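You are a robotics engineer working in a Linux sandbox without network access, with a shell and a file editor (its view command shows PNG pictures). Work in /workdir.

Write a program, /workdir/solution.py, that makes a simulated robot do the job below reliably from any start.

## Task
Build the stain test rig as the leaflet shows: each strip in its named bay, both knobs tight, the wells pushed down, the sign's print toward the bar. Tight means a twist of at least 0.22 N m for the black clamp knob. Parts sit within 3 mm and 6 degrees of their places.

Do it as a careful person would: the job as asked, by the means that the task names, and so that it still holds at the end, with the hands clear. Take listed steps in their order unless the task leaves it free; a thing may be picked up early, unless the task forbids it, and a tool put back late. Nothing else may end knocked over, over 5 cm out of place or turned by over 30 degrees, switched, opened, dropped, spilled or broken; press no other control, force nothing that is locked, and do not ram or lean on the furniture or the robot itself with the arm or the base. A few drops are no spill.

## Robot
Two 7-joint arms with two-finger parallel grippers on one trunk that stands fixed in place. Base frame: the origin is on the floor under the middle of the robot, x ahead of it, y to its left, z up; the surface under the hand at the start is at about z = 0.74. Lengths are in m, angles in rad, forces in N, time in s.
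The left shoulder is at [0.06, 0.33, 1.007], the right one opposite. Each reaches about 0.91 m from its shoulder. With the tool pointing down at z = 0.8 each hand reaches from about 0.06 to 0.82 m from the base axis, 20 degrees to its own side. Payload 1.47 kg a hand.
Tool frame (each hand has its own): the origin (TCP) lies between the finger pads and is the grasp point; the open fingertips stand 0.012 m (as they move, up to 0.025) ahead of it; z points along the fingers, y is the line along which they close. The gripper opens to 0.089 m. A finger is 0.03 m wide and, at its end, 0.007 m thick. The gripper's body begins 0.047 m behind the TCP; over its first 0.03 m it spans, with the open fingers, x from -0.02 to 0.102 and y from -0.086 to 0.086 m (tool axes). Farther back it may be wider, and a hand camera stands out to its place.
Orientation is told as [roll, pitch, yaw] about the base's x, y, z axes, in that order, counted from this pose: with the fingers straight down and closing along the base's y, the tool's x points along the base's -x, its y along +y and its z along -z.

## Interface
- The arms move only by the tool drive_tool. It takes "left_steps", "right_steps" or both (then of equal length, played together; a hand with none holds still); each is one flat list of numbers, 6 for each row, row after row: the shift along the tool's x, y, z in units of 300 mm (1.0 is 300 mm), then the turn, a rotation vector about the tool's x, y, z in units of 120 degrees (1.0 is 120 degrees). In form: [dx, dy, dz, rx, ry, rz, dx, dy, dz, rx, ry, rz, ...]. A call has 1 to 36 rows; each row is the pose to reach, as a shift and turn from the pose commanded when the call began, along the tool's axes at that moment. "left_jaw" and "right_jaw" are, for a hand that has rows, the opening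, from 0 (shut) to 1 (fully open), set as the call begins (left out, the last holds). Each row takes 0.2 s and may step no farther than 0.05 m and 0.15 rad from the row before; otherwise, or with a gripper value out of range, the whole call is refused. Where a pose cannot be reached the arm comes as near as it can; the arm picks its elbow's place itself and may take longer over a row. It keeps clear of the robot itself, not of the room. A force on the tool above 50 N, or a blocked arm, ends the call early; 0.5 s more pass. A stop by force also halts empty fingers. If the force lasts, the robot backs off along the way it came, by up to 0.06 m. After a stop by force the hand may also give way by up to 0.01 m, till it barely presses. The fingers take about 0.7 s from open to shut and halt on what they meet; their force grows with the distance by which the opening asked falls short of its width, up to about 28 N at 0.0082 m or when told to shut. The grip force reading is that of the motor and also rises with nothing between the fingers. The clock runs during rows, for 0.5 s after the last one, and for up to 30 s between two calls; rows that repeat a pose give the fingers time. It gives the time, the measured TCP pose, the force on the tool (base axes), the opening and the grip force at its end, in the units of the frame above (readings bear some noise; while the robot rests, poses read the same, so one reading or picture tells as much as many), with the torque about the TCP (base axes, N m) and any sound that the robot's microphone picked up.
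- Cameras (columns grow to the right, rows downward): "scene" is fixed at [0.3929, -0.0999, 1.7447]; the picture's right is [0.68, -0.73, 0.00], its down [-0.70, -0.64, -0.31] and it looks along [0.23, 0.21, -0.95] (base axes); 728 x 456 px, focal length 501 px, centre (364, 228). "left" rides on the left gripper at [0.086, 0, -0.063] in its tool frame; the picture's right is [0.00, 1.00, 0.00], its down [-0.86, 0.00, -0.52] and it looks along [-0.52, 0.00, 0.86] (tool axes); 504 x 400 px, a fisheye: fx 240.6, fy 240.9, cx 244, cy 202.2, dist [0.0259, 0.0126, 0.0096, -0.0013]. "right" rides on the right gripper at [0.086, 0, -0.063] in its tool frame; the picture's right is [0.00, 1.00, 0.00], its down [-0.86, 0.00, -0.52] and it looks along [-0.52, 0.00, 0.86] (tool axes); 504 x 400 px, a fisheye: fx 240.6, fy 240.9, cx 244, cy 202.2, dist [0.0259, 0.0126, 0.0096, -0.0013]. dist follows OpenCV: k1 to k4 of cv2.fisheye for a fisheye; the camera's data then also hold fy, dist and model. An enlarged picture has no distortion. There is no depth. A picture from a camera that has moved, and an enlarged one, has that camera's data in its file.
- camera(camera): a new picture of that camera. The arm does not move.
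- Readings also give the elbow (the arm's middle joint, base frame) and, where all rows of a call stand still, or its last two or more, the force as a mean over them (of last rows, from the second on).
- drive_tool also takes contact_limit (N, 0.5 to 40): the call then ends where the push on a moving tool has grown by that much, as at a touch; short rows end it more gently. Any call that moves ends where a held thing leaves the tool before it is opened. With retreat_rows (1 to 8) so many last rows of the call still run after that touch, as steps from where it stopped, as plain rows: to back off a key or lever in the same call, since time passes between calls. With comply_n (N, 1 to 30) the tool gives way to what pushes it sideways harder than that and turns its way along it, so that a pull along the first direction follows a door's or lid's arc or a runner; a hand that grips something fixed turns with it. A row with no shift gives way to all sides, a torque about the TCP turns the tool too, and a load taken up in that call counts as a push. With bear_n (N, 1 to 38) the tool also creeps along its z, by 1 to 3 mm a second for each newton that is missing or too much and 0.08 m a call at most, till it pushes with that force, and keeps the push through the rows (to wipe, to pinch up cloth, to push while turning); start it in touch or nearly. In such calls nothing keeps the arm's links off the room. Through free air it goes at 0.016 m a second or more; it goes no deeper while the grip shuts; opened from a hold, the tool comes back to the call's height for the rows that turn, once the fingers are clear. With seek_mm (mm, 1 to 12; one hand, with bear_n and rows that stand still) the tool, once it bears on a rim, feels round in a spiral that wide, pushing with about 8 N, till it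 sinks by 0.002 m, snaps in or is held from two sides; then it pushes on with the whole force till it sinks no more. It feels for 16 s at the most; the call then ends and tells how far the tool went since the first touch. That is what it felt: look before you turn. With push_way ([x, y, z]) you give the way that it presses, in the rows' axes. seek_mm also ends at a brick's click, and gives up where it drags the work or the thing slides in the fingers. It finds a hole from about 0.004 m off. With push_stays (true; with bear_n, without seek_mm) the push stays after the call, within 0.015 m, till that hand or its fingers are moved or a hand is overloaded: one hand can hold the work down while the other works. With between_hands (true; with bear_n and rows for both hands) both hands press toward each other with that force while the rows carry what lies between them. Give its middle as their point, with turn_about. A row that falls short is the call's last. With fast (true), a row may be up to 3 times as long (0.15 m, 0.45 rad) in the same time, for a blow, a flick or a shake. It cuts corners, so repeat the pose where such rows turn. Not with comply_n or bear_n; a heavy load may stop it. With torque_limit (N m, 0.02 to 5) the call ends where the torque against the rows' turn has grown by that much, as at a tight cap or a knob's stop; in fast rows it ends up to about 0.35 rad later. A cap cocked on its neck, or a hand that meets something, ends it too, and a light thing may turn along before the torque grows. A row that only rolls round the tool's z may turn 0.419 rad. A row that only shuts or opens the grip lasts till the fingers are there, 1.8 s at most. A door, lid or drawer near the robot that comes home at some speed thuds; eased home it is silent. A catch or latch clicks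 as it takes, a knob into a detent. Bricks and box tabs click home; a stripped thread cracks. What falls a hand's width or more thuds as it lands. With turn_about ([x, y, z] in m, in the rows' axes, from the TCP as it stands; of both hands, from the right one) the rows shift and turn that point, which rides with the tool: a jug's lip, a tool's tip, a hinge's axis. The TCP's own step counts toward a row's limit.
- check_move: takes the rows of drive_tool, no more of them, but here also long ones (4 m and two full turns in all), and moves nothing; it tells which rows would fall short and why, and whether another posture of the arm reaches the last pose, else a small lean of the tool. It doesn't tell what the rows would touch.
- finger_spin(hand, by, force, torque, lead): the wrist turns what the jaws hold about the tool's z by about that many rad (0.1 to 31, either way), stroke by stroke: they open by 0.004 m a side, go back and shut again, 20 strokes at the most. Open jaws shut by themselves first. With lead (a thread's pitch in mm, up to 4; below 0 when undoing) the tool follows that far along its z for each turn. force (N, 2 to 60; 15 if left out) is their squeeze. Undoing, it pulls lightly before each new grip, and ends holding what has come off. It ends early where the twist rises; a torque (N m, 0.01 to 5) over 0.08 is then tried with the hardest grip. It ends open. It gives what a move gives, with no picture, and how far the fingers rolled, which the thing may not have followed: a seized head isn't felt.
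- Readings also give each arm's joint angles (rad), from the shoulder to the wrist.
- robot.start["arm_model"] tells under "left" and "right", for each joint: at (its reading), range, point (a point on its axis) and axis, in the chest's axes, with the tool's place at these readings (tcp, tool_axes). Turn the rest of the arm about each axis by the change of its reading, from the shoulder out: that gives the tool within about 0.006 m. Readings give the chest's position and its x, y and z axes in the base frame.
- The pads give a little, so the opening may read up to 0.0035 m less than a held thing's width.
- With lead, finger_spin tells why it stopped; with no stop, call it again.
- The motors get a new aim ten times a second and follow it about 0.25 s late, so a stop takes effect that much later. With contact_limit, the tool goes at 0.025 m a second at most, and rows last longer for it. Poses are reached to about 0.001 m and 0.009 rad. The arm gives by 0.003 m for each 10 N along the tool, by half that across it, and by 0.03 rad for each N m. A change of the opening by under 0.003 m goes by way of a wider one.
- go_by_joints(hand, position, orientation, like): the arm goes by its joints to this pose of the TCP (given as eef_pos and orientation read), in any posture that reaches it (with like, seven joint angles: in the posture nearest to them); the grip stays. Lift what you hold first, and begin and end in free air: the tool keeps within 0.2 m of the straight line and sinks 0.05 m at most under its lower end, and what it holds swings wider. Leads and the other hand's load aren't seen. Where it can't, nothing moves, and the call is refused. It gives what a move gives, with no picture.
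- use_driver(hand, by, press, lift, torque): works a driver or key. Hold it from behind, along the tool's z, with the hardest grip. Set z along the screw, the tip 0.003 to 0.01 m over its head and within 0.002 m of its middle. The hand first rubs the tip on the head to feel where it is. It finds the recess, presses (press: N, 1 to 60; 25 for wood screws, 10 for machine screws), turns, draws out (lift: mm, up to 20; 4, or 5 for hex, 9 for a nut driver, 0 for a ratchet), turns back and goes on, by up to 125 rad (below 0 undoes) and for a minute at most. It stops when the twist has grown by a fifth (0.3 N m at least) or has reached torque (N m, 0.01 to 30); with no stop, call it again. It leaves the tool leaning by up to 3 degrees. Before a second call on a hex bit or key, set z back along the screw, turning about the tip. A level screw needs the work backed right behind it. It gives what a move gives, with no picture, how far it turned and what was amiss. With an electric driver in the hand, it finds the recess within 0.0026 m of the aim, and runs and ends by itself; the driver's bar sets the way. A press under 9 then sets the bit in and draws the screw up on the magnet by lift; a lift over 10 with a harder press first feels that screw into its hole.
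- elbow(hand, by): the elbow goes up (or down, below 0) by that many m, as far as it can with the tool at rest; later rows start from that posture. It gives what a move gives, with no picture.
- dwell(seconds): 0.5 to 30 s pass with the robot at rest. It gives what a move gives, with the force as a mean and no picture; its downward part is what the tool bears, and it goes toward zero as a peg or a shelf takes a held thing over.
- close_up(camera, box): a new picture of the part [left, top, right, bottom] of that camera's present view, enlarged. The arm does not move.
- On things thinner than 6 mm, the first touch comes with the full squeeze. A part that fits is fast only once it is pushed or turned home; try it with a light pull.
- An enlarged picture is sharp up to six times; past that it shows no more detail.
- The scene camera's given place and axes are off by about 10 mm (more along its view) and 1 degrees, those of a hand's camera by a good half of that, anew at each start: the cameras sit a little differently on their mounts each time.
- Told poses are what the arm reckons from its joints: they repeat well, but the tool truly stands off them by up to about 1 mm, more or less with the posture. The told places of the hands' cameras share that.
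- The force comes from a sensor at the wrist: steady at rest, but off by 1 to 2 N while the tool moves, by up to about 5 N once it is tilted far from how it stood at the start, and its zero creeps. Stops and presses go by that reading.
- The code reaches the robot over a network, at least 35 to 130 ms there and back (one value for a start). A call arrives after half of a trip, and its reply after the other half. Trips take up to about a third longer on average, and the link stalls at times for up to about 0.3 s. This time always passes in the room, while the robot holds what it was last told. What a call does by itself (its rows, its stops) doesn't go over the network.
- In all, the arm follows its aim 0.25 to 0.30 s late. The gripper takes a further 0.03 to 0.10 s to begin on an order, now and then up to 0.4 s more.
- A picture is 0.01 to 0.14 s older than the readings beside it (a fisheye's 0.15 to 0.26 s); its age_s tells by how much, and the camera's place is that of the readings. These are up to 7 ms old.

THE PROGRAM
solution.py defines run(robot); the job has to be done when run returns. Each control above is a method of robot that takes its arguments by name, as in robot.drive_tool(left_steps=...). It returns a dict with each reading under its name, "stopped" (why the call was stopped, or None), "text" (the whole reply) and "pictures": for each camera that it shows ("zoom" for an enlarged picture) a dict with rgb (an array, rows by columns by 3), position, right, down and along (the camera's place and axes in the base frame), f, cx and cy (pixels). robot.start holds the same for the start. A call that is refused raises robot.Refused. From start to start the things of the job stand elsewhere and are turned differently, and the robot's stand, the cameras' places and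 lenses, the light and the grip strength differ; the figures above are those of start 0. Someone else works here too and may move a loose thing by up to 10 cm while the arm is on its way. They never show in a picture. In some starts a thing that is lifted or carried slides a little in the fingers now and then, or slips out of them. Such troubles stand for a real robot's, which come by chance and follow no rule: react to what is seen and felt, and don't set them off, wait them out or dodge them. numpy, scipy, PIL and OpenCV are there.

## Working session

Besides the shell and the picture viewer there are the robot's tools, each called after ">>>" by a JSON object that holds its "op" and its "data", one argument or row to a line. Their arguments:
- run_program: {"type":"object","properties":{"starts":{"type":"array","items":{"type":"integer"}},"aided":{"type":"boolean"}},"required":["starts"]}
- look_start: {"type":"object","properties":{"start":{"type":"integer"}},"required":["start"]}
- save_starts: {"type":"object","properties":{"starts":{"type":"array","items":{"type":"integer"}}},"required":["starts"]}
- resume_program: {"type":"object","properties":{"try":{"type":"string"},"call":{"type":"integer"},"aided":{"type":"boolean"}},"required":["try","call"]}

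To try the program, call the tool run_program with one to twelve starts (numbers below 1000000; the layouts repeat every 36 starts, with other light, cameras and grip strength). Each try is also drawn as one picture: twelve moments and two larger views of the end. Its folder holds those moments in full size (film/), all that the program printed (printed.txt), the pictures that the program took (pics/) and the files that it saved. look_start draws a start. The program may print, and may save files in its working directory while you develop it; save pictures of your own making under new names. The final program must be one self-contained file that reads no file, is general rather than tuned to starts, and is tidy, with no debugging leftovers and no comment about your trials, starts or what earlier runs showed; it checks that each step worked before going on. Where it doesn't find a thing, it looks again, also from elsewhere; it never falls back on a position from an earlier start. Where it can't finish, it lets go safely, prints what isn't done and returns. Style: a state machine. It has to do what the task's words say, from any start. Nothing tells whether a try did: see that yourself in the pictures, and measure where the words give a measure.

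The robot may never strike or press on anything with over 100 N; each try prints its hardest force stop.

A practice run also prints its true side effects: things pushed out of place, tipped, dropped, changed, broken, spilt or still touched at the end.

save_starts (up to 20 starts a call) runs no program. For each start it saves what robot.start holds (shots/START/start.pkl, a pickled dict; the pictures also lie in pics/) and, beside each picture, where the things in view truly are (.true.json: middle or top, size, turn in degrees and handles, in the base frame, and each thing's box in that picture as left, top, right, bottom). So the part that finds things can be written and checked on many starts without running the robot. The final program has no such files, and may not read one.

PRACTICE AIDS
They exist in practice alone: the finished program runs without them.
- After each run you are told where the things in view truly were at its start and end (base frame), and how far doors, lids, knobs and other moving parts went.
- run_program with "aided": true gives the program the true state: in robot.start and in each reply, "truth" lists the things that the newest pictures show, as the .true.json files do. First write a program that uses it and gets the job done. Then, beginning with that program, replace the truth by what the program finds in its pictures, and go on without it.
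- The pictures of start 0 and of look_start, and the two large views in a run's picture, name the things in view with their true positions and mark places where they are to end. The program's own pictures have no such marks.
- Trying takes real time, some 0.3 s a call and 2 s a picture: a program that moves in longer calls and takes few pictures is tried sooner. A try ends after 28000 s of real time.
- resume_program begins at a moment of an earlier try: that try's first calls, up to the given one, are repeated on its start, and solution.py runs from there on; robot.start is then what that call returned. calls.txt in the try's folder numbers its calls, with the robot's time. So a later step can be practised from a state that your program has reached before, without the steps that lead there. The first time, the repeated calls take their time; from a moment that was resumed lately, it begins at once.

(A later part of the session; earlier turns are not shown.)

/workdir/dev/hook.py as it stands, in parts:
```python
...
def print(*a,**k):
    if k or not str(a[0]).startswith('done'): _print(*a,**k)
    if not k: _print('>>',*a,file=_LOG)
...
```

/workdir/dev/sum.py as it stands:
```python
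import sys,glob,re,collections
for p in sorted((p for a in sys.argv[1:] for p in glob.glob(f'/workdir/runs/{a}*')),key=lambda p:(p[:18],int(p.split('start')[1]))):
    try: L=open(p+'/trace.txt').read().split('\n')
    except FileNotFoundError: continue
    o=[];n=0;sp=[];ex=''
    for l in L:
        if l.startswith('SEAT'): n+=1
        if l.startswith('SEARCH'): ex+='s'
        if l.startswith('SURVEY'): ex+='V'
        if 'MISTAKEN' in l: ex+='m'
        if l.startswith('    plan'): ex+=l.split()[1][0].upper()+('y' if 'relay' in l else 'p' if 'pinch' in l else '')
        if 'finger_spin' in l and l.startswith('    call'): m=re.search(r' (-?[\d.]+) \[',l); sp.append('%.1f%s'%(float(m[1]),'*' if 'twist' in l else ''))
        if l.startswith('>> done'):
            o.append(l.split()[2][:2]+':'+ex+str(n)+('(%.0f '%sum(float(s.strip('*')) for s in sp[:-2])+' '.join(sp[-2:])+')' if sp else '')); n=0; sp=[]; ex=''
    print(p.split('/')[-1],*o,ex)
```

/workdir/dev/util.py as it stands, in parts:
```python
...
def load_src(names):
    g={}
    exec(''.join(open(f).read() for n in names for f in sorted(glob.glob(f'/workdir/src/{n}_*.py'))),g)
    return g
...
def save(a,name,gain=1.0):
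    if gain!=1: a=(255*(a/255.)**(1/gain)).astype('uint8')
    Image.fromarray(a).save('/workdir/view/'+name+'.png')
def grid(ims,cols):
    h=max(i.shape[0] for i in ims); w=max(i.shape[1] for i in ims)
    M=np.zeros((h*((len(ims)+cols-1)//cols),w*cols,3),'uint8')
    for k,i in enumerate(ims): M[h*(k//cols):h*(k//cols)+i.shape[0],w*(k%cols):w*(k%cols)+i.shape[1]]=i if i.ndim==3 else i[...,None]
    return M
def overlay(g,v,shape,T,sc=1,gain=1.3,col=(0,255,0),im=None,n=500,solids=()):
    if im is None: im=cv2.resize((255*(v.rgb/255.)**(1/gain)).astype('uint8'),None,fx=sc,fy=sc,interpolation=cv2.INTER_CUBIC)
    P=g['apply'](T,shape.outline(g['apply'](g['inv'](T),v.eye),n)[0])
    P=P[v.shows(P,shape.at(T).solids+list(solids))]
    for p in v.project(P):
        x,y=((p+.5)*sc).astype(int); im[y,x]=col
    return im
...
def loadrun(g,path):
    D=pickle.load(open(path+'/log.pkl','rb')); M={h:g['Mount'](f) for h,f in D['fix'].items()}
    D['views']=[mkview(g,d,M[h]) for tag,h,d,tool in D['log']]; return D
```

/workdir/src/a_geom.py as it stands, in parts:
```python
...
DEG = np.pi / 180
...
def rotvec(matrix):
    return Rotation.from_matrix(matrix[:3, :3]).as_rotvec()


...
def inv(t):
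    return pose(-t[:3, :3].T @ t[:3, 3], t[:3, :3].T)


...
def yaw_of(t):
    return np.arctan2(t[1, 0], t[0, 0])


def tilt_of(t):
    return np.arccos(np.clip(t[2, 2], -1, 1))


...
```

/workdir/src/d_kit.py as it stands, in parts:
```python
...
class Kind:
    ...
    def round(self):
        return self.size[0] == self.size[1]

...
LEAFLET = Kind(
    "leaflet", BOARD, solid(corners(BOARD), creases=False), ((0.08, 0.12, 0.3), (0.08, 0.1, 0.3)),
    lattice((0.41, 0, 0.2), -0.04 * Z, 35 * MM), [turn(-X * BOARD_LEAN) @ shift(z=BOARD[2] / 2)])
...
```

>>> {"op": "run_program", "data": {
  "starts": [4,5,6,7,8,9,10,11]
}}

```text
start 4: the program ran to its end; ended at 852 s after 335 calls; force stops 0; side effects: none; picture: runs/017_start4/film.png
truly, at the start (base frame, m): test rig base middle [0.474, -0.005, 0.773], turned 20.0 degrees; plastic test strip middle [0.793, 0.397, 0.752], turned 78.0 degrees; pine test strip middle [0.467, 0.271, 0.752], turned 173.0 degrees; composite test strip middle [0.567, 0.492, 0.752], turned -163.0 degrees; red clamp bar middle [0.718, -0.01, 0.757], turned -94.0 degrees; white stain well middle [0.63, -0.285, 0.758], turned -31.0 degrees; white stain well middle [0.743, -0.252, 0.758], turned -174.0 degrees; white stain well middle [0.497, -0.3, 0.758], turned -29.0 degrees; yellow test sign middle [0.661, 0.245, 0.782], turned -70.0 degrees; black clamp knob middle [0.543, -0.371, 0.751], turned -158.0 degrees; black clamp knob middle [0.502, -0.197, 0.751], turned 158.0 degrees; pine card stand middle [0.66, 0.245, 0.752], turned -70.0 degrees; east letter tile middle [0.543, -0.48, 0.75], turned -170.0 degrees; pine bar rest middle [0.718, -0.01, 0.746], turned -94.0 degrees
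truly, at the end (base frame, m): test rig base middle [0.474, -0.005, 0.773], turned 20.0 degrees; plastic test strip middle [0.404, -0.035, 0.767], turned 20.0 degrees; pine test strip middle [0.475, -0.009, 0.767], turned 20.0 degrees; composite test strip middle [0.547, 0.017, 0.767], turned -160.0 degrees; red clamp bar middle [0.476, -0.01, 0.785], turned -160.0 degrees; white stain well middle [0.476, -0.009, 0.798], turned 12.0 degrees; white stain well middle [0.548, 0.016, 0.798], turned -115.0 degrees; white stain well middle [0.405, -0.036, 0.798], turned -66.0 degrees; yellow test sign middle [0.451, 0.06, 0.785], turned 20.0 degrees; black clamp knob middle [0.607, 0.038, 0.801], turned -175.0 degrees; black clamp knob middle [0.344, -0.057, 0.801], turned -145.0 degrees; east letter tile middle [0.543, -0.48, 0.75], turned -170.0 degrees; orange compass point middle [0.551, -0.56, 0.75], turned 86.0 degrees; cream compass point middle [0.556, -0.639, 0.75], turned -82.0 degrees; south letter tile middle [0.633, -0.48, 0.75], turned 5.0 degrees; pine card stand middle [0.66, 0.245, 0.752], turned -70.0 degrees
The rig is built.

start 5: the program ran to its end; ended at 995 s after 409 calls; force stops 0; side effects: none; picture: runs/017_start5/film.png
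truly, at the start (base frame, m): test rig base middle [0.604, 0.091, 0.773], turned -89.0 degrees; plastic test strip middle [0.526, 0.372, 0.752], turned -3.0 degrees; pine test strip middle [0.577, 0.52, 0.752], turned -33.0 degrees; composite test strip middle [0.684, 0.503, 0.752], turned -95.0 degrees; red clamp bar middle [0.735, 0.101, 0.757], turned -90.0 degrees; white stain well middle [0.494, -0.131, 0.758], turned -175.0 degrees; white stain well middle [0.474, -0.031, 0.758], turned 66.0 degrees; white stain well middle [0.464, 0.182, 0.758], turned 99.0 degrees; yellow test sign middle [0.713, 0.375, 0.782], turned -93.0 degrees; black clamp knob middle [0.818, -0.133, 0.751], turned 117.0 degrees; black clamp knob middle [0.639, -0.142, 0.751], turned -9.0 degrees; pine bar rest middle [0.735, 0.101, 0.746], turned -90.0 degrees; east letter tile middle [0.543, -0.38, 0.75], turned -170.0 degrees; south letter tile middle [0.633, -0.38, 0.75], turned 5.0 degrees
truly, at the end (base frame, m): test rig base middle [0.603, 0.091, 0.773], turned -89.0 degrees; plastic test strip middle [0.598, 0.167, 0.767], turned -89.0 degrees; pine test strip middle [0.599, 0.091, 0.767], turned -89.0 degrees; composite test strip middle [0.599, 0.016, 0.767], turned -89.0 degrees; red clamp bar middle [0.597, 0.09, 0.785], turned -89.0 degrees; white stain well middle [0.599, 0.014, 0.798], turned -165.0 degrees; white stain well middle [0.597, 0.09, 0.798], turned 73.0 degrees; white stain well middle [0.597, 0.166, 0.798], turned 94.0 degrees; yellow test sign middle [0.671, 0.092, 0.785], turned -89.0 degrees; black clamp knob middle [0.599, -0.049, 0.801], turned 105.0 degrees; black clamp knob middle [0.596, 0.231, 0.801], turned 107.0 degrees; cream compass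 point middle [0.556, -0.539, 0.75], turned -82.0 degrees; orange compass point middle [0.551, -0.46, 0.75], turned 86.0 degrees; east letter tile middle [0.543, -0.38, 0.75], turned -170.0 degrees; south letter tile middle [0.633, -0.38, 0.75], turned 5.0 degrees
pine strip in its bay, carry: stopped in row 6 (left hand): the held thing left the tool; the commanded pose is now the measured one
knob 1 tight, grasp: stopped in row 9 (left hand): the held thing left the tool; the commanded pose is now the measured one
The rig is built.

start 6: the program ran to its end; ended at 1925 s after 1071 calls; force stops 0; side effects: none; picture: runs/017_start6/film.png
truly, at the start (base frame, m): test rig base middle [0.492, 0.02, 0.773], turned 12.0 degrees; plastic test strip middle [0.49, 0.369, 0.752], turned 174.0 degrees; pine test strip middle [0.641, 0.445, 0.752], turned 57.0 degrees; composite test strip middle [0.474, 0.2, 0.752], turned 97.0 degrees; red clamp bar middle [0.743, -0.005, 0.757], turned -90.0 degrees; white stain well middle [0.505, -0.156, 0.758], turned 117.0 degrees; white stain well middle [0.739, -0.248, 0.758], turned -20.0 degrees; white stain well middle [0.613, -0.155, 0.758], turned 47.0 degrees; yellow test sign middle [0.613, 0.289, 0.782], turned -84.0 degrees; black clamp knob middle [0.452, -0.225, 0.751], turned 108.0 degrees; black clamp knob middle [0.694, -0.403, 0.751], turned -76.0 degrees; pine card stand middle [0.612, 0.288, 0.752], turned -84.0 degrees; east letter tile middle [0.543, -0.48, 0.75], turned -170.0 degrees; pine bar rest middle [0.743, -0.005, 0.746], turned -90.0 degrees
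truly, at the end (base frame, m): test rig base middle [0.491, 0.02, 0.773], turned 12.0 degrees; plastic test strip middle [0.418, -0.001, 0.767], turned 11.0 degrees; pine test strip middle [0.493, 0.014, 0.767], turned 12.0 degrees; composite test strip middle [0.567, 0.03, 0.767], turned 12.0 degrees; red clamp bar middle [0.492, 0.015, 0.785], turned 12.0 degrees; white stain well middle [0.418, 0.0, 0.798], turned -147.0 degrees; white stain well middle [0.566, 0.031, 0.798], turned 25.0 degrees; white stain well middle [0.491, 0.016, 0.798], turned 68.0 degrees; yellow test sign middle [0.356, 0.158, 0.741], turned -90.0 degrees; black clamp knob middle [0.355, -0.014, 0.801], turned 145.0 degrees; black clamp knob middle [0.629, 0.043, 0.801], turned -60.0 degrees; east letter tile middle [0.543, -0.48, 0.75], turned -170.0 degrees; orange compass point middle [0.551, -0.56, 0.75], turned 86.0 degrees; pine card stand middle [0.611, 0.288, 0.752], turned -84.0 degrees; cream compass point middle [0.556, -0.639, 0.75], turned -82.0 degrees; south letter tile middle [0.633, -0.48, 0.75], turned 5.0 degrees
thing moved
sign in its slot, print toward the bar, carry: go_by_joints was refused: it found no way there; nothing moved
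sign in its slot, print toward the bar, carry: go_by_joints was refused: it found no way there; nothing moved
sign in its slot, print toward the bar, carry: go_by_joints was refused: it found no way there; nothing moved
sign in its slot, print toward the bar, carry: go_by_joints was refused: it found no way there; nothing moved
sign in its slot, print toward the bar, carry: go_by_joints was refused: it found no way there; nothing moved
sign in its slot, print toward the bar, carry: go_by_joints was refused: it found no way there; nothing moved
sign in its slot, print toward the bar, carry: go_by_joints was refused: it found no way there; nothing moved
sign in its slot, print toward the bar, carry: stopped (left hand): the held thing left the tool; the commanded pose is now the measured one
sign in its slot, print toward the bar, carry: stopped (left hand): the held thing left the tool; the commanded pose is now the measured one
sign in its slot, print toward the bar, set_down: stopped (left hand): the held thing left the tool; the commanded pose is now the measured one
sign in its slot, print toward the bar, approach: go_by_joints was refused: it found no way there; nothing moved
sign in its slot, print toward the bar, approach: go_by_joints was refused: it found no way there; nothing moved
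sign in its slot, print toward the bar, approach: go_by_joints was refused: it found no way there; nothing moved
sign in its slot, print toward the bar, approach: go_by_joints was refused: it found no way there; nothing moved
sign in its slot, print toward the bar, approach: go_by_joints was refused: it found no way there; nothing moved
sign in its slot, print toward the bar, approach: go_by_joints was refused: it found no way there; nothing moved
sign in its slot, print toward the bar, approach: go_by_joints was refused: it found no way there; nothing moved
sign in its slot, print toward the bar, approach: go_by_joints was refused: it found no way there; nothing moved
sign in its slot, print toward the bar, approach: go_by_joints was refused: it found no way there; nothing moved
sign in its slot, print toward the bar, approach: go_by_joints was refused: it found no way there; nothing moved
sign in its slot, print toward the bar, approach: go_by_joints was refused: it found no way there; nothing moved
Not done: sign in its slot, print toward the bar

start 7: the program ran to its end; ended at 897 s after 369 calls; force stops 0; side effects: none; picture: runs/017_start7/film.png
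truly, at the start (base frame, m): test rig base middle [0.516, -0.045, 0.773], turned -166.0 degrees; plastic test strip middle [0.491, 0.13, 0.752], turned -89.0 degrees; pine test strip middle [0.544, 0.255, 0.752], turned 170.0 degrees; composite test strip middle [0.78, 0.253, 0.752], turned -124.0 degrees; red clamp bar middle [0.755, -0.134, 0.757], turned -88.0 degrees; white stain well middle [0.687, -0.331, 0.758], turned -41.0 degrees; white stain well middle [0.441, -0.209, 0.758], turned -101.0 degrees; white stain well middle [0.631, -0.237, 0.758], turned 159.0 degrees; yellow test sign middle [0.667, 0.214, 0.782], turned -59.0 degrees; black clamp knob middle [0.665, -0.485, 0.751], turned -80.0 degrees; black clamp knob middle [0.518, -0.272, 0.751], turned 126.0 degrees; pine card stand middle [0.666, 0.213, 0.752], turned -59.0 degrees; pine bar rest middle [0.755, -0.134, 0.746], turned -88.0 degrees
truly, at the end (base frame, m): test rig base middle [0.516, -0.045, 0.773], turned -166.0 degrees; plastic test strip middle [0.589, -0.021, 0.767], turned -166.0 degrees; pine test strip middle [0.515, -0.04, 0.767], turned 14.0 degrees; composite test strip middle [0.441, -0.059, 0.767], turned -166.0 degrees; red clamp bar middle [0.515, -0.041, 0.785], turned -166.0 degrees; white stain well middle [0.442, -0.059, 0.798], turned -2.0 degrees; white stain well middle [0.516, -0.041, 0.798], turned 132.0 degrees; white stain well middle [0.589, -0.022, 0.798], turned 179.0 degrees; yellow test sign middle [0.533, -0.112, 0.785], turned -166.0 degrees; black clamp knob middle [0.379, -0.074, 0.801], turned -62.0 degrees; black clamp knob middle [0.65, -0.006, 0.801], turned 28.0 degrees; east letter tile middle [0.543, -0.58, 0.75], turned -170.0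 degrees; orange compass point middle [0.551, -0.66, 0.75], turned 86.0 degrees; south letter tile middle [0.633, -0.58, 0.75], turned 5.0 degrees; cream compass point middle [0.556, -0.739, 0.75], turned -82.0 degrees; pine card stand middle [0.666, 0.213, 0.752], turned -59.0 degrees
pine strip in its bay, grasp: the fingers closed to 0 mm
Not done: plastic strip in its bay; composite strip in its bay; well down on the plastic strip

start 8: the program ran to its end; ended at 835 s after 335 calls; force stops 0; side effects: none; picture: runs/017_start8/film.png
truly, at the start (base frame, m): test rig base middle [0.613, -0.083, 0.773], turned -91.0 degrees; plastic test strip middle [0.419, -0.067, 0.752], turned 122.0 degrees; pine test strip middle [0.444, 0.319, 0.752], turned -39.0 degrees; composite test strip middle [0.586, 0.252, 0.752], turned -67.0 degrees; red clamp bar middle [0.746, -0.022, 0.757], turned -93.0 degrees; white stain well middle [0.455, -0.419, 0.758], turned -148.0 degrees; white stain well middle [0.459, -0.231, 0.758], turned -57.0 degrees; white stain well middle [0.684, -0.397, 0.758], turned -156.0 degrees; yellow test sign middle [0.727, 0.254, 0.782], turned -109.0 degrees; black clamp knob middle [0.839, -0.347, 0.751], turned -153.0 degrees; black clamp knob middle [0.651, -0.31, 0.751], turned -134.0 degrees; east letter tile middle [0.543, -0.53, 0.75], turned -170.0 degrees; south letter tile middle [0.633, -0.53, 0.75], turned 5.0 degrees; pine bar rest middle [0.746, -0.022, 0.746], turned -93.0 degrees; orange compass point middle [0.551, -0.61, 0.75], turned 86.0 degrees; pine card stand middle [0.726, 0.255, 0.752], turned -109.0 degrees
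truly, at the end (base frame, m): test rig base middle [0.613, -0.083, 0.773], turned -91.0 degrees; plastic test strip middle [0.608, -0.006, 0.767], turned 89.0 degrees; pine test strip middle [0.608, -0.082, 0.767], turned -91.0 degrees; composite test strip middle [0.607, -0.16, 0.767], turned -91.0 degrees; red clamp bar middle [0.607, -0.083, 0.785], turned 89.0 degrees; white stain well middle [0.607, -0.16, 0.798], turned -43.0 degrees; white stain well middle [0.609, -0.008, 0.798], turned -149.0 degrees; white stain well middle [0.608, -0.083, 0.798], turned -112.0 degrees; yellow test sign middle [0.681, -0.084, 0.785], turned -91.0 degrees; black clamp knob middle [0.606, -0.223, 0.801], turned 166.0 degrees; black clamp knob middle [0.61, 0.057, 0.801], turned -135.0 degrees; east letter tile middle [0.543, -0.53, 0.75], turned -170.0 degrees; orange compass point middle [0.551, -0.61, 0.75], turned 86.0 degrees; cream compass point middle [0.556, -0.689, 0.75], turned -82.0 degrees; south letter tile middle [0.633, -0.53, 0.75], turned 5.0 degrees
The rig is built.

start 9: the program ran to its end; ended at 852 s after 361 calls; force stops 0; side effects: none; picture: runs/017_start9/film.png
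truly, at the start (base frame, m): test rig base middle [0.584, -0.044, 0.773], turned -93.0 degrees; plastic test strip middle [0.408, 0.103, 0.752], turned -106.0 degrees; pine test strip middle [0.574, 0.409, 0.752], turned 162.0 degrees; composite test strip middle [0.617, 0.228, 0.752], turned -166.0 degrees; red clamp bar middle [0.725, 0.004, 0.757], turned -90.0 degrees; white stain well middle [0.559, -0.399, 0.758], turned -180.0 degrees; white stain well middle [0.685, -0.351, 0.758], turned -65.0 degrees; white stain well middle [0.446, -0.269, 0.758], turned 49.0 degrees; yellow test sign middle [0.717, 0.253, 0.782], turned -55.0 degrees; black clamp knob middle [0.729, -0.284, 0.751], turned 138.0 degrees; black clamp knob middle [0.407, -0.095, 0.751], turned 157.0 degrees; pine card stand middle [0.716, 0.252, 0.752], turned -55.0 degrees; pine bar rest middle [0.725, 0.004, 0.746], turned -90.0 degrees
truly, at the end (base frame, m): test rig base middle [0.583, -0.044, 0.773], turned -94.0 degrees; plastic test strip middle [0.584, 0.033, 0.767], turned -93.0 degrees; pine test strip middle [0.579, -0.043, 0.767], turned 87.0 degrees; composite test strip middle [0.574, -0.119, 0.767], turned -93.0 degrees; red clamp bar middle [0.578, -0.044, 0.785], turned -94.0 degrees; white stain well middle [0.574, -0.119, 0.798], turned -146.0 degrees; white stain well middle [0.578, -0.044, 0.798], turned -49.0 degrees; white stain well middle [0.583, 0.032, 0.798], turned 82.0 degrees; yellow test sign middle [0.652, -0.048, 0.785], turned -93.0 degrees; black clamp knob middle [0.57, -0.183, 0.801], turned 131.0 degrees; black clamp knob middle [0.587, 0.096, 0.801], turned 130.0 degrees; east letter tile middle [0.543, -0.48, 0.75], turned -170.0 degrees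; orange compass point middle [0.551, -0.56, 0.75], turned 86.0 degrees; cream compass point middle [0.556, -0.639, 0.75], turned -82.0 degrees; south letter tile middle [0.633, -0.48, 0.75], turned 5.0 degrees
composite strip in its bay, grasp: the fingers met something on their way down
The rig is built.

start 10: the program ran to its end; ended at 847 s after 359 calls; force stops 0; side effects: none; picture: runs/017_start10/film.png
truly, at the start (base frame, m): test rig base middle [0.606, -0.088, 0.773], turned -89.0 degrees; plastic test strip middle [0.569, 0.159, 0.752], turned 43.0 degrees; pine test strip middle [0.641, 0.334, 0.752], turned -76.0 degrees; composite test strip middle [0.784, 0.181, 0.752], turned -123.0 degrees; red clamp bar middle [0.756, -0.132, 0.757], turned -88.0 degrees; white stain well middle [0.42, -0.189, 0.758], turned 176.0 degrees; white stain well middle [0.404, -0.439, 0.758], turned -23.0 degrees; white stain well middle [0.747, -0.333, 0.758], turned -94.0 degrees; yellow test sign middle [0.688, 0.23, 0.782], turned -91.0 degrees; black clamp knob middle [0.653, -0.328, 0.751], turned 5.0 degrees; black clamp knob middle [0.586, -0.413, 0.751], turned 81.0 degrees; east letter tile middle [0.543, -0.58, 0.75], turned -170.0 degrees; orange compass point middle [0.551, -0.66, 0.75], turned 86.0 degrees; pine card stand middle [0.686, 0.23, 0.752], turned -91.0 degrees; cream compass point middle [0.556, -0.739, 0.75], turned -82.0 degrees; south letter tile middle [0.633, -0.58, 0.75], turned 5.0 degrees
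truly, at the end (base frame, m): test rig base middle [0.606, -0.088, 0.773], turned -89.0 degrees; plastic test strip middle [0.599, -0.012, 0.767], turned 91.0 degrees; pine test strip middle [0.6, -0.088, 0.767], turned -89.0 degrees; composite test strip middle [0.602, -0.164, 0.767], turned -90.0 degrees; red clamp bar middle [0.601, -0.088, 0.785], turned -89.0 degrees; white stain well middle [0.601, -0.012, 0.798], turned 46.0 degrees; white stain well middle [0.603, -0.164, 0.798], turned 16.0 degrees; white stain well middle [0.602, -0.088, 0.798], turned -52.0 degrees; yellow test sign middle [0.674, -0.087, 0.785], turned -89.0 degrees; black clamp knob middle [0.599, 0.052, 0.801], turned 16.0 degrees; black clamp knob middle [0.602, -0.228, 0.801], turned 75.0 degrees; east letter tile middle [0.543, -0.58, 0.75], turned -170.0 degrees; orange compass point middle [0.551, -0.66, 0.75], turned 86.0 degrees; south letter tile middle [0.633, -0.58, 0.75], turned 5.0 degrees; cream compass point middle [0.556, -0.739, 0.75], turned -82.0 degrees
The rig is built.

start 11: the program ran to its end; ended at 358 s after 247 calls; force stops 0; side effects: none; picture: runs/017_start11/film.png
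truly, at the start (base frame, m): test rig base middle [0.52, 0.023, 0.773], turned 2.0 degrees; plastic test strip middle [0.501, 0.205, 0.752], turned -124.0 degrees; pine test strip middle [0.592, 0.453, 0.752], turned 60.0 degrees; composite test strip middle [0.732, 0.335, 0.752], turned -176.0 degrees; red clamp bar middle [0.74, 0.03, 0.757], turned -90.0 degrees; white stain well middle [0.772, -0.306, 0.758], turned 63.0 degrees; white stain well middle [0.611, -0.134, 0.758], turned -104.0 degrees; white stain well middle [0.521, -0.168, 0.758], turned -121.0 degrees; yellow test sign middle [0.635, 0.285, 0.782], turned -100.0 degrees; black clamp knob middle [0.642, -0.195, 0.751], turned 105.0 degrees; black clamp knob middle [0.616, -0.372, 0.751], turned -123.0 degrees; pine card stand middle [0.634, 0.285, 0.752], turned -100.0 degrees; east letter tile middle [0.543, -0.48, 0.75], turned -170.0 degrees
truly, at the end (base frame, m): test rig base middle [0.52, 0.023, 0.773], turned 2.0 degrees; plastic test strip middle [0.445, 0.016, 0.767], turned -178.0 degrees; pine test strip middle [0.521, 0.018, 0.767], turned 2.0 degrees; composite test strip middle [0.597, 0.021, 0.767], turned -178.0 degrees; red clamp bar middle [0.765, 0.029, 0.757], turned -91.0 degrees; white stain well middle [0.772, -0.306, 0.758], turned 63.0 degrees; white stain well middle [0.611, -0.134, 0.758], turned -104.0 degrees; white stain well middle [0.521, -0.168, 0.758], turned -121.0 degrees; yellow test sign middle [0.635, 0.285, 0.782], turned -100.0 degrees; black clamp knob middle [0.642, -0.195, 0.751], turned 105.0 degrees; black clamp knob middle [0.616, -0.372, 0.751], turned -123.0 degrees; east letter tile middle [0.543, -0.48, 0.75], turned -170.0 degrees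; orange compass point middle [0.551, -0.56, 0.75], turned 86.0 degrees; cream compass point middle [0.556, -0.639, 0.75], turned -82.0 degrees; pine card stand middle [0.634, 0.285, 0.752], turned -100.0 degrees; south letter tile middle [0.633, -0.48, 0.75], turned 5.0 degrees
plastic strip in its bay, survey: the right camera's pictures of the rig do not agree
clamp bar on the studs, grasp: the fingers closed to 0 mm
clamp bar on the studs, choose: no grip on the clamp bar is within reach
clamp bar on the studs, choose: no grip on the clamp bar is within reach
clamp bar on the studs, choose: no grip on the clamp bar is within reach
clamp bar on the studs, choose: no grip on the clamp bar is within reach
Not done: clamp bar on the studs; knob 1 tight; knob 2 tight; well down on the plastic strip; well down on the pine strip; well down on the composite strip; sign in its slot, print toward the bar
```

```bash
cd /workdir; python dev/sum.py 017; grep -n "" runs/017_start6/trace.txt | sed -n '/done: well down on the composite/,$p' | grep -v "fit \|^[0-9]*:\(RECOVER\|CHOOSE\|EXAMINE\|GRASP\)" | cut -c1-170 | head -70
```

```text
017_start4 pl:VL1 pi:L1 co:L1 cl:R1 kn:R1(38 0.0* 0.0*) kn:R1(38 0.0* 0.0*) we:R1 we:R1 we:R1 si:L1 
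017_start5 pl:VL1 pi:LsL1 co:L1 cl:L2 kn:LsR1(38 0.0* 0.0*) kn:R1(38 0.0* 0.0*) we:L1 we:L1 we:L1 si:L1 
017_start6 pl:VL1 pi:L1 co:L1 cl:R1 kn:R1(38 0.0* 0.0*) kn:R1(38 0.0* 0.0*) we:R1 we:R1 we:R1 LLysLsLsLsLsLsLsLsLsLsLsLysRsRsRsRsRsRsRsRsRsRsR
017_start7 pl:VL1 pi:LsL1 co:L1 cl:R1 kn:R1(38 0.0* 0.0*) kn:R1(38 0.0* 0.0*) we:R1 we:R1 we:R1 si:L1 
017_start8 pl:VL1 pi:L1 co:L1 cl:R1 kn:R1(38 0.0* 0.0*) kn:R1(38 0.0* 0.0*) we:R1 we:R1 we:R1 si:L1 
017_start9 pl:VL1 pi:L1 co:LsL1 cl:L1 kn:L1(38 0.0* 0.0*) kn:R1(38 0.0* 0.0*) we:R1 we:R1 we:R1 si:L1 
017_start10 pl:VL1 pi:L1 co:L1 cl:R1 kn:R1(38 0.0* 0.0*) kn:R1(38 0.0* 0.0*) we:R1 we:R1 we:R1 si:L1 we:0 
017_start11 pl:VVL1 pi:L1 co:L1 Lyssss
205:>> done: well down on the composite strip
207:    plan left  slants 2 0 open 19 cost 0.21 [0.612 0.288 0.783]96/1 [0.477 0.086 0.785]11/0 cpu 0.1
208:APPROACH call 291 view 77 right [0.5659 0.0301 0.8868] 0.0372
214:    -> [0.612 0.288 0.782]-83/177 sure
216:    plan left relay slants 40 50 open 19 cost 2.97 [0.612 0.288 0.782]-83/177 [0.504 0.262 0.78 ]59/90 cpu 0.4
217:APPROACH call 309 view 84 left [0.6112 0.2878 0.8815] 0.0888
220:SET_DOWN call 319 view 85 left [0.6125 0.2937 0.8456] 0.0033
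224:    call 326 drive_tool t 824.7 stopped in row 13 (left hand): the force on the tool changed by as muc   [0.4907, 0.2377, 0.7854] [0.1, 0.9, -1.4] 0.0033
225:SEARCH call 328 view 86 left [0.4907 0.238  0.8556] 0.0108
226:    fallen 0.94[0.504 0.262 0.78 ]179/89 0.94[0.504 0.262 0.78 ]179/89 0.48[0.509 0.271 0.79 ]60/179
231:    -> [0.504 0.262 0.78 ]175/89 sure
233:    plan left  slants 50 40 open 19 cost 2.92 [0.504 0.262 0.78 ]175/89 [0.477 0.086 0.785]11/0 cpu 0.1
234:APPROACH call 351 view 95 left [0.5038 0.262  0.8801] 0.0888
237:CARRY call 362 view 96 left [0.4906 0.238  0.8209] 0.0033
238:>> sign in its slot, print toward the bar, carry: go_by_joints was refused: it found no way there; nothing moved
240:    call 367 drive_tool t 889.5 stopped in row 12 (left hand): the force on the tool changed by as muc   [0.4543, 0.2285, 0.7847] [-0.1, 1.1, -1.4] 0.0033
241:SEARCH call 369 view 96 left [0.4532 0.2287 0.8548] 0.0108
242:    fallen 0.96[0.468 0.253 0.78 ]178/89 0.95[0.468 0.253 0.78 ]176/89 0.43[0.479 0.246 0.782]-31/89
247:    -> [0.468 0.253 0.781]-155/89 sure
249:    plan left  slants 50 40 open 19 cost 2.90 [0.468 0.253 0.781]-155/89 [0.477 0.086 0.785]11/0 cpu 0.1
250:APPROACH call 392 view 105 left [0.4671 0.2527 0.8796] 0.0885
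253:CARRY call 403 view 106 left [0.4543 0.2295 0.8203] 0.0033
254:>> sign in its slot, print toward the bar, carry: go_by_joints was refused: it found no way there; nothing moved
256:    call 408 drive_tool t 953.4 stopped in row 11 (left hand): the force on the tool changed by as muc   [0.4423, 0.2246, 0.7846] [0.1, 1.1, -1.4] 0.0033
257:SEARCH call 410 view 106 left [0.4415 0.2249 0.8545] 0.0108
258:    fallen 0.96[0.455 0.25  0.78 ]-163/89 0.96[0.455 0.25  0.78 ]-162/89 0.96[0.455 0.25  0.78 ]-162/89
263:    -> [0.454 0.25  0.781]10/90 sure
265:    plan left  slants 50 40 open 19 cost 2.91 [0.454 0.25  0.781]10/90 [0.477 0.086 0.785]11/0 cpu 0.0
266:APPROACH call 433 view 115 left [0.4548 0.2496 0.8801] 0.0888
269:CARRY call 444 view 116 left [0.4413 0.2261 0.8208] 0.0033
270:>> sign in its slot, print toward the bar, carry: go_by_joints was refused: it found no way there; nothing moved
272:    call 449 drive_tool t 1018.4 stopped in row 12 (left hand): the force on the tool changed by as muc   [0.4397, 0.2259, 0.7852] [0.0, 0.9, -1.3] 0.0033
273:SEARCH call 451 view 116 left [0.4385 0.2261 0.8552] 0.0108
274:    fallen 0.97[0.453 0.25  0.78 ]178/89 0.97[0.453 0.25  0.78 ]-174/89 0.97[0.453 0.25  0.78 ]-178/89
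279:    -> [0.453 0.25  0.781]-169/89 sure
281:    plan left  slants 50 40 open 19 cost 2.90 [0.453 0.25  0.781]-169/89 [0.477 0.086 0.785]11/0 cpu 0.0
282:APPROACH call 474 view 125 left [0.4527 0.25   0.8801] 0.0888
285:CARRY call 485 view 126 left [0.4391 0.2258 0.8211] 0.0033
286:>> sign in its slot, print toward the bar, carry: go_by_joints was refused: it found no way there; nothing moved
288:    call 490 drive_tool t 1082.7 stopped in row 12 (left hand): the force on the tool changed by as muc   [0.436, 0.2252, 0.785] [-0.2, 0.8, -1.3] 0.0033
289:SEARCH call 492 view 126 left [0.436  0.2255 0.8541] 0.0108
290:    fallen 0.96[0.449 0.25  0.78 ]-147/89 0.96[0.449 0.25  0.78 ]-145/89 0.96[0.449 0.25  0.78 ]-144/89
295:    -> [0.449 0.25  0.781]176/89 sure
297:    plan left  slants 50 40 open 19 cost 2.90 [0.449 0.25  0.781]176/89 [0.477 0.086 0.785]11/0 cpu 0.0
298:APPROACH call 515 view 135 left [0.4491 0.2497 0.8806] 0.0888
301:CARRY call 526 view 136 left [0.4355 0.2259 0.8206] 0.0033
302:>> sign in its slot, print toward the bar, carry: go_by_joints was refused: it found no way there; nothing moved
304:    call 531 drive_tool t 1146.9 stopped in row 12 (left hand): the force on the tool changed by as muc   [0.4365, 0.2255, 0.7841] [0.2, 1.0, -1.7] 0.0033
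305:SEARCH call 533 view 136 left [0.4362 0.2259 0.8542] 0.0108
306:    fallen 0.96[0.449 0.25  0.78 ]146/90 0.96[0.449 0.25  0.78 ]-172/89 0.96[0.449 0.25  0.78 ]178/89
311:    -> [0.449 0.25  0.78 ]-168/89 sure
313:    plan left  slants 50 40 open 19 cost 2.90 [0.449 0.25  0.78 ]-168/89 [0.477 0.086 0.785]11/0 cpu 0.0
314:APPROACH call 556 view 145 left [0.4485 0.25   0.8801] 0.0888
317:CARRY call 567 view 146 left [0.4363 0.2255 0.8203] 0.0033
318:>> sign in its slot, print toward the bar, carry: go_by_joints was refused: it found no way there; nothing moved
320:    call 572 drive_tool t 1211.3 stopped in row 12 (left hand): the force on the tool changed by as muc   [0.4361, 0.2254, 0.7844] [-0.2, 0.9, -0.9] 0.0033
321:SEARCH call 574 view 146 left [0.436  0.2256 0.8537] 0.0108
322:    fallen 0.96[0.449 0.25  0.78 ]-172/89 0.96[0.449 0.25  0.78 ]-175/89 0.52[0.449 0.25  0.796]-32/90
327:    -> [0.449 0.25  0.78 ]-170/89 sure
329:    plan left  slants 50 40 open 19 cost 2.90 [0.449 0.25  0.78 ]-170/89 [0.477 0.086 0.785]11/0 cpu 0.0
330:APPROACH call 597 view 155 left [0.4485 0.2496 0.8798] 0.0888
333:CARRY call 608 view 156 left [0.4357 0.226  0.8207] 0.0033
334:>> sign in its slot, print toward the bar, carry: go_by_joints was refused: it found no way there; nothing moved
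336:    call 613 drive_tool t 1275.5 stopped in row 12 (left hand): the force on the tool changed by as muc   [0.4366, 0.226, 0.7846] [0.2, 1.2, -1.2] 0.0033
337:SEARCH call 615 view 156 left [0.4362 0.2262 0.8541] 0.0108
338:    fallen 0.97[0.45 0.25 0.78]-170/89 0.97[0.45 0.25 0.78]-173/89 0.97[0.45 0.25 0.78]-177/89
343:    -> [0.45 0.25 0.78]-176/89 sure
345:    plan left  slants 50 40 open 19 cost 2.90 [0.45 0.25 0.78]-176/89 [0.477 0.086 0.785]11/0 cpu 0.0
346:APPROACH call 638 view 165 left [0.4496 0.2495 0.8801] 0.0888
349:CARRY call 649 view 166 left [0.4371 0.2253 0.8206] 0.0033
```

```bash
cd /workdir && sed -n '/^INSPECT/,$p' runs/017_start7/trace.txt | cut -c1-170; sed -n '/done: composite/,$p' runs/017_start11/trace.txt | cut -c1-170 | head -28; head -8 runs/017_start11/trace.txt | cut -c1-300
```

```text
INSPECT call 357 view 94 left [ 0.5317 -0.1108  0.8846] 0.0888
    fit refit_rig rig v [94, 95, 96] sup 0.70 seen 0.46 [-0.1  0.   0.8] [ 0.   0.1 -0.1]
    fit refit_rig rig v [94, 95, 96] sup 0.69 seen 0.46 [-0.1  0.   0.8] [ 0.   0.1 -0.1]
    fit seated plastic strip v [94, 95, 96] sup 0.69 seen 0.59 [-1.   0.3 -3.1] [-0.5  0.9  0.1]
    fit seated pine strip v [94, 95, 96] sup 0.75 seen 0.55 [-0.6  0.5 -2.2] [ 0.  -0.2 -0.2]
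    fit seated composite strip v [94, 95, 96] sup 0.75 seen 0.65 [ 0.1  0.6 -3.3] [ 0.   0.  -0.1]
    fit seated clamp bar v [94, 95, 96] sup 0.84 seen 0.68 [-0.8  0.6 -1.8] [-0.  -0.1 -0. ]
    fit seated knob v [94, 95, 96] sup 0.82 seen 0.65 [-0.8 -0.1 -2.2] [ 0.5  0.1 -0.5]
    fit seated knob v [94, 95, 96] sup 0.78 seen 0.65 [ 0.3 -0.1 -1.7] [ 0.1 -0.6  0.5]
    fit seated well v [94, 95, 96] sup 0.41 seen 0.68 [-1.4  1.4  1. ] [ 4.9  1.8 -2.7]
    fit seated well v [94, 95, 96] sup 0.89 seen 0.69 [-1.2  1.2 -1.1] [ 1.6 -0.3  2.2]
    fit seated well v [94, 95, 96] sup 0.77 seen 0.68 [-0.2  0.7 -1. ] [ 0.8 -3.8  2.5]
    fit seated sign v [94, 95, 96] sup 0.99 seen 0.64 [-0.4  1.7 -1.6] [-1.4 -0.5 -0.2]
FINISH call 366 view 97 left [ 0.5153 -0.0455  0.935 ] 0.0888
RECOVER call 366 view 97 left [ 0.5153 -0.0455  0.935 ] 0.0888
>> Not done: plastic strip in its bay; composite strip in its bay; well down on the plastic strip
>> done: composite strip in its bay
CHOOSE call 151 view 45 left [0.5962 0.0211 0.8559] 0.0583
    plan left relay slants 11 11 open 62 cost 2.50 [0.741 0.031 0.757]-89/0 [0.525 0.175 0.745]0/0 cpu 0.6
APPROACH call 151 view 45 left [0.5962 0.0211 0.8559] 0.0583
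    fit approach clamp bar v [45] sup 1.00 seen 0.89 [ 1.1 -1.5  0.3] [ 0.1 -0.3 -0.3]
GRASP call 155 view 46 left [0.7309 0.031  0.8598] 0.0624
>> clamp bar on the studs, grasp: the fingers closed to 0 mm
RECOVER call 158 view 46 left [0.7337 0.03   0.7855] 0.0
SEARCH call 159 view 46 left [0.7335 0.0298 0.7853] 0.0076
    fallen 0.90[0.765 0.03  0.757]89/0 0.89[0.765 0.03  0.757]-90/0 0.66[0.765 0.029 0.755]-90/16
EXAMINE call 170 view 49 left [0.6989 0.0478 0.9301] 0.0888
    fit pin_down clamp bar v [49, 51, 53] sup 0.92 seen 0.84 [-0.3  0.2  0.2] [-0.3  0.  -0. ]
    fit pin_down clamp bar v [49, 51, 53] sup 0.92 seen 0.84 [-0.3  0.2  0.2] [-0.3  0.  -0. ]
    fit pin_down clamp bar v [49, 51, 53] sup 0.92 seen 0.84 [ 0. -0.  0.] [-0.  0. -0.]
    -> [0.765 0.03  0.757]89/0 sure
CHOOSE call 182 view 55 left [0.7059 0.0546 0.9171] 0.0888
>> clamp bar on the studs, choose: no grip on the clamp bar is within reach
RECOVER call 182 view 55 left [0.7059 0.0546 0.9171] 0.0888
SEARCH call 182 view 55 left [0.7059 0.0546 0.9171] 0.0888
    fallen 0.90[0.765 0.03  0.757]89/0 0.90[0.765 0.03  0.757]-90/0 0.90[0.765 0.03  0.757]89/0
EXAMINE call 191 view 58 left [0.7015 0.0569 0.9297] 0.0888
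    fit pin_down clamp bar v [58, 60, 62] sup 0.89 seen 0.85 [0.1 0.2 0.1] [-0.2  0.  -0. ]
    fit pin_down clamp bar v [58, 60, 62] sup 0.89 seen 0.85 [0.1 0.2 0.1] [-0.2  0.  -0. ]
    fit pin_down clamp bar v [58, 60, 62] sup 0.89 seen 0.85 [0. 0. 0.] [-0.  0. -0.]
    -> [0.765 0.03  0.757]89/0 sure
CHOOSE call 203 view 64 left [0.7065 0.0552 0.9172] 0.0888
>> clamp bar on the studs, choose: no grip on the clamp bar is within reach
RECOVER call 203 view 64 left [0.7065 0.0552 0.9172] 0.0888
SURVEY call 0 view 0 left [0.4041 0.2261 1.036 ] 0.0888
>> plastic strip in its bay, survey: the right camera's pictures of the rig do not agree
RECOVER call 34 view 10 right [ 0.4317 -0.0353  0.9055] 0.0888
SURVEY call 34 view 10 right [ 0.4317 -0.0353  0.9055] 0.0888
    wall 0.591 rig [0.52  0.024 0.755]1/0 clamp[0.741 0.031 0.757]-89/0 sign[0.636 0.286 0.782]-99/0 plast[0.501 0.205 0.751]55/0 pine [0.59  0.453 0.752]60/0 compo[0.731 0.336 0.752]-175/0 well[ 0.611 -0.134  0.759]-14/0 well[ 0.521 -0.168  0.758]-162/0 well[ 0.774 -0.305  0.759]57/0 knob[ 0.616 -0
CHOOSE call 80 view 24 right [ 0.4245 -0.0497  0.9151] 0.0888
    plan left  slants 0 0 open 66 cost 0.11 [0.501 0.205 0.751]55/0 [0.444 0.017 0.768]1/0 cpu 0.1
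APPROACH call 80 view 24 right [ 0.4245 -0.0497  0.9151] 0.0888
```

```bash
cd /workdir && cat > dev/v5.py <<'EOF'
from util import *
g=load_src('abcdefghi'); globals().update({k:v for k,v in g.items() if k not in('grid','__name__','__builtins__')})
for s in (4,5,6,7,8,9,10,11):
    D=pickle.load(open(f'runs/017_start{s}/log.pkl','rb')); d=[x for x in D['states'] if x[0]=='choose'][0][3]; F=dict(d['fixtures'])
    L=F.get('leaflet'); bar=[p for n,p,*_ in d['parts'] if 'bar' in n][0]
    print(s,None if L is None else ((L@inv(LEAFLET.rests[0]))[:3,3],yaw_of(L)/DEG,tilt_of(L)/DEG),bar[:2,3],{h:(np.r_[f[:3,3]*1e3,rotvec(f)/DEG]).round(1) for h,f in D['fix'].items()})
D=loadrun(g,'runs/017_start11'); V=D['views']; F=dict(D['states'][-1][3]['fixtures'])
ims=[overlay(g,V[n],LEAFLET.shape,F['leaflet'],n=2000) for n in (46,47,50)]
D=loadrun(g,'runs/017_start6'); V=D['views']
ims+=[cv2.resize(V[n].rgb,(504,400),interpolation=cv2.INTER_AREA) for n in (77,78,80)]
save(grid(ims,3),'a1')
EOF
python dev/v5.py; sed -n 206,216p runs/017_start6/trace.txt | cut -c1-150
```

```text
4 (array([0.8047, 0.0158, 0.7441]), np.float64(-95.96560374267243), np.float64(23.297606174150186)) [ 0.7179 -0.0104] {'left': array([2.8, 1.1, 0.6, 0.4, 0. , 0.4]), 'right': array([ 1. ,  1.2,  3.3,  0. , -0.2, -0.4])}
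5 (array([0.817 , 0.2147, 0.7391]), np.float64(-88.12850854850184), np.float64(23.164508116856787)) [0.7365 0.1004] {'left': array([ 1.7,  2.8, 12.9, -0.1,  0.1,  0.2]), 'right': array([-2.9,  3.1,  7.8,  0.3,  0.4, -0.6])}
6 (array([0.8373, 0.0853, 0.7401]), np.float64(-88.76089737567084), np.float64(23.367981386628117)) [ 0.743  -0.0048] {'right': array([-1.2,  2.1,  5.3,  0.2,  0.3, -0.5]), 'left': array([ 2.2,  0.2, -7.1, -0.2, -0.2,  0.2])}
7 (array([ 0.8243, -0.0732,  0.7398]), np.float64(-92.40718357085527), np.float64(23.47000978625991)) [ 0.7559 -0.1354] {'left': array([-3.6, -6.3,  1.5, -0.2, -0.2,  0. ]), 'right': array([-1.7,  0.5,  5.2,  0.3,  0.2, -0. ])}
8 (array([0.828 , 0.0102, 0.7374]), np.float64(-93.17198147543454), np.float64(23.373732095394654)) [ 0.7467 -0.023 ] {'left': array([-0.3,  5.9,  6.2, -0.4, -0.9,  0.1]), 'right': array([ -2.9,  -6.8, -10.8,  -0.1,   0.5,  -0. ])}
9 (array([ 0.8195, -0.0042,  0.7384]), np.float64(-90.34587905131441), np.float64(23.343787161838268)) [0.7255 0.0028] {'left': array([-1.8, -3.3,  6.7, -0.2, -0.3,  0.3]), 'right': array([-1.5, -2.3, 10.1,  0.3,  0.1, -0.2])}
10 (array([ 0.8309, -0.1007,  0.7409]), np.float64(-87.11810314692163), np.float64(23.571589101790874)) [ 0.7574 -0.1325] {'left': array([-1.7, -0.8, -6.3,  0.3, -0.3, -0.5]), 'right': array([ -2.6,   5.5, -10.8,   0.1,   0.3,  -0.5])}
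11 (array([ 0.7808, -0.0547,  0.7468]), np.float64(-89.14724628690178), np.float64(23.194645840102424)) [0.7409 0.031 ] {'left': array([-2. ,  1.2, -4.8, -0.7,  0.1,  0.1]), 'right': array([-2.5,  4.8, 10.7, -1.1, -0.4, -0.5])}
CHOOSE call 291 view 77 right [0.5659 0.0301 0.8868] 0.0372
    plan left  slants 2 0 open 19 cost 0.21 [0.612 0.288 0.783]96/1 [0.477 0.086 0.785]11/0 cpu 0.1
APPROACH call 291 view 77 right [0.5659 0.0301 0.8868] 0.0372
    fit approach sign v [77] sup 0.96 seen 0.67 [ 0.2  0.7 -1.2] [ 0.4 -0.   0. ]
EXAMINE call 297 view 78 left [0.6122 0.2883 0.8822] 0.0888
    fit pin_down sign v [78, 80, 82] sup 0.83 seen 0.67 [-0.  -0.3 -0.2] [ 0.2  0.1 -0.5]
    fit pin_down sign v [78, 80, 82] sup 0.83 seen 0.67 [-0.  -0.3 -0.2] [ 0.2  0.2 -0.5]
    fit pin_down sign v [78, 80, 82] sup 0.83 seen 0.67 [ 0. -0. -0.] [-0.  0.  0.]
    -> [0.612 0.288 0.782]-83/177 sure
CHOOSE call 309 view 84 left [0.6112 0.2878 0.8815] 0.0888
    plan left relay slants 40 50 open 19 cost 2.97 [0.612 0.288 0.782]-83/177 [0.504 0.262 0.78 ]59/90 cpu 0.4
```

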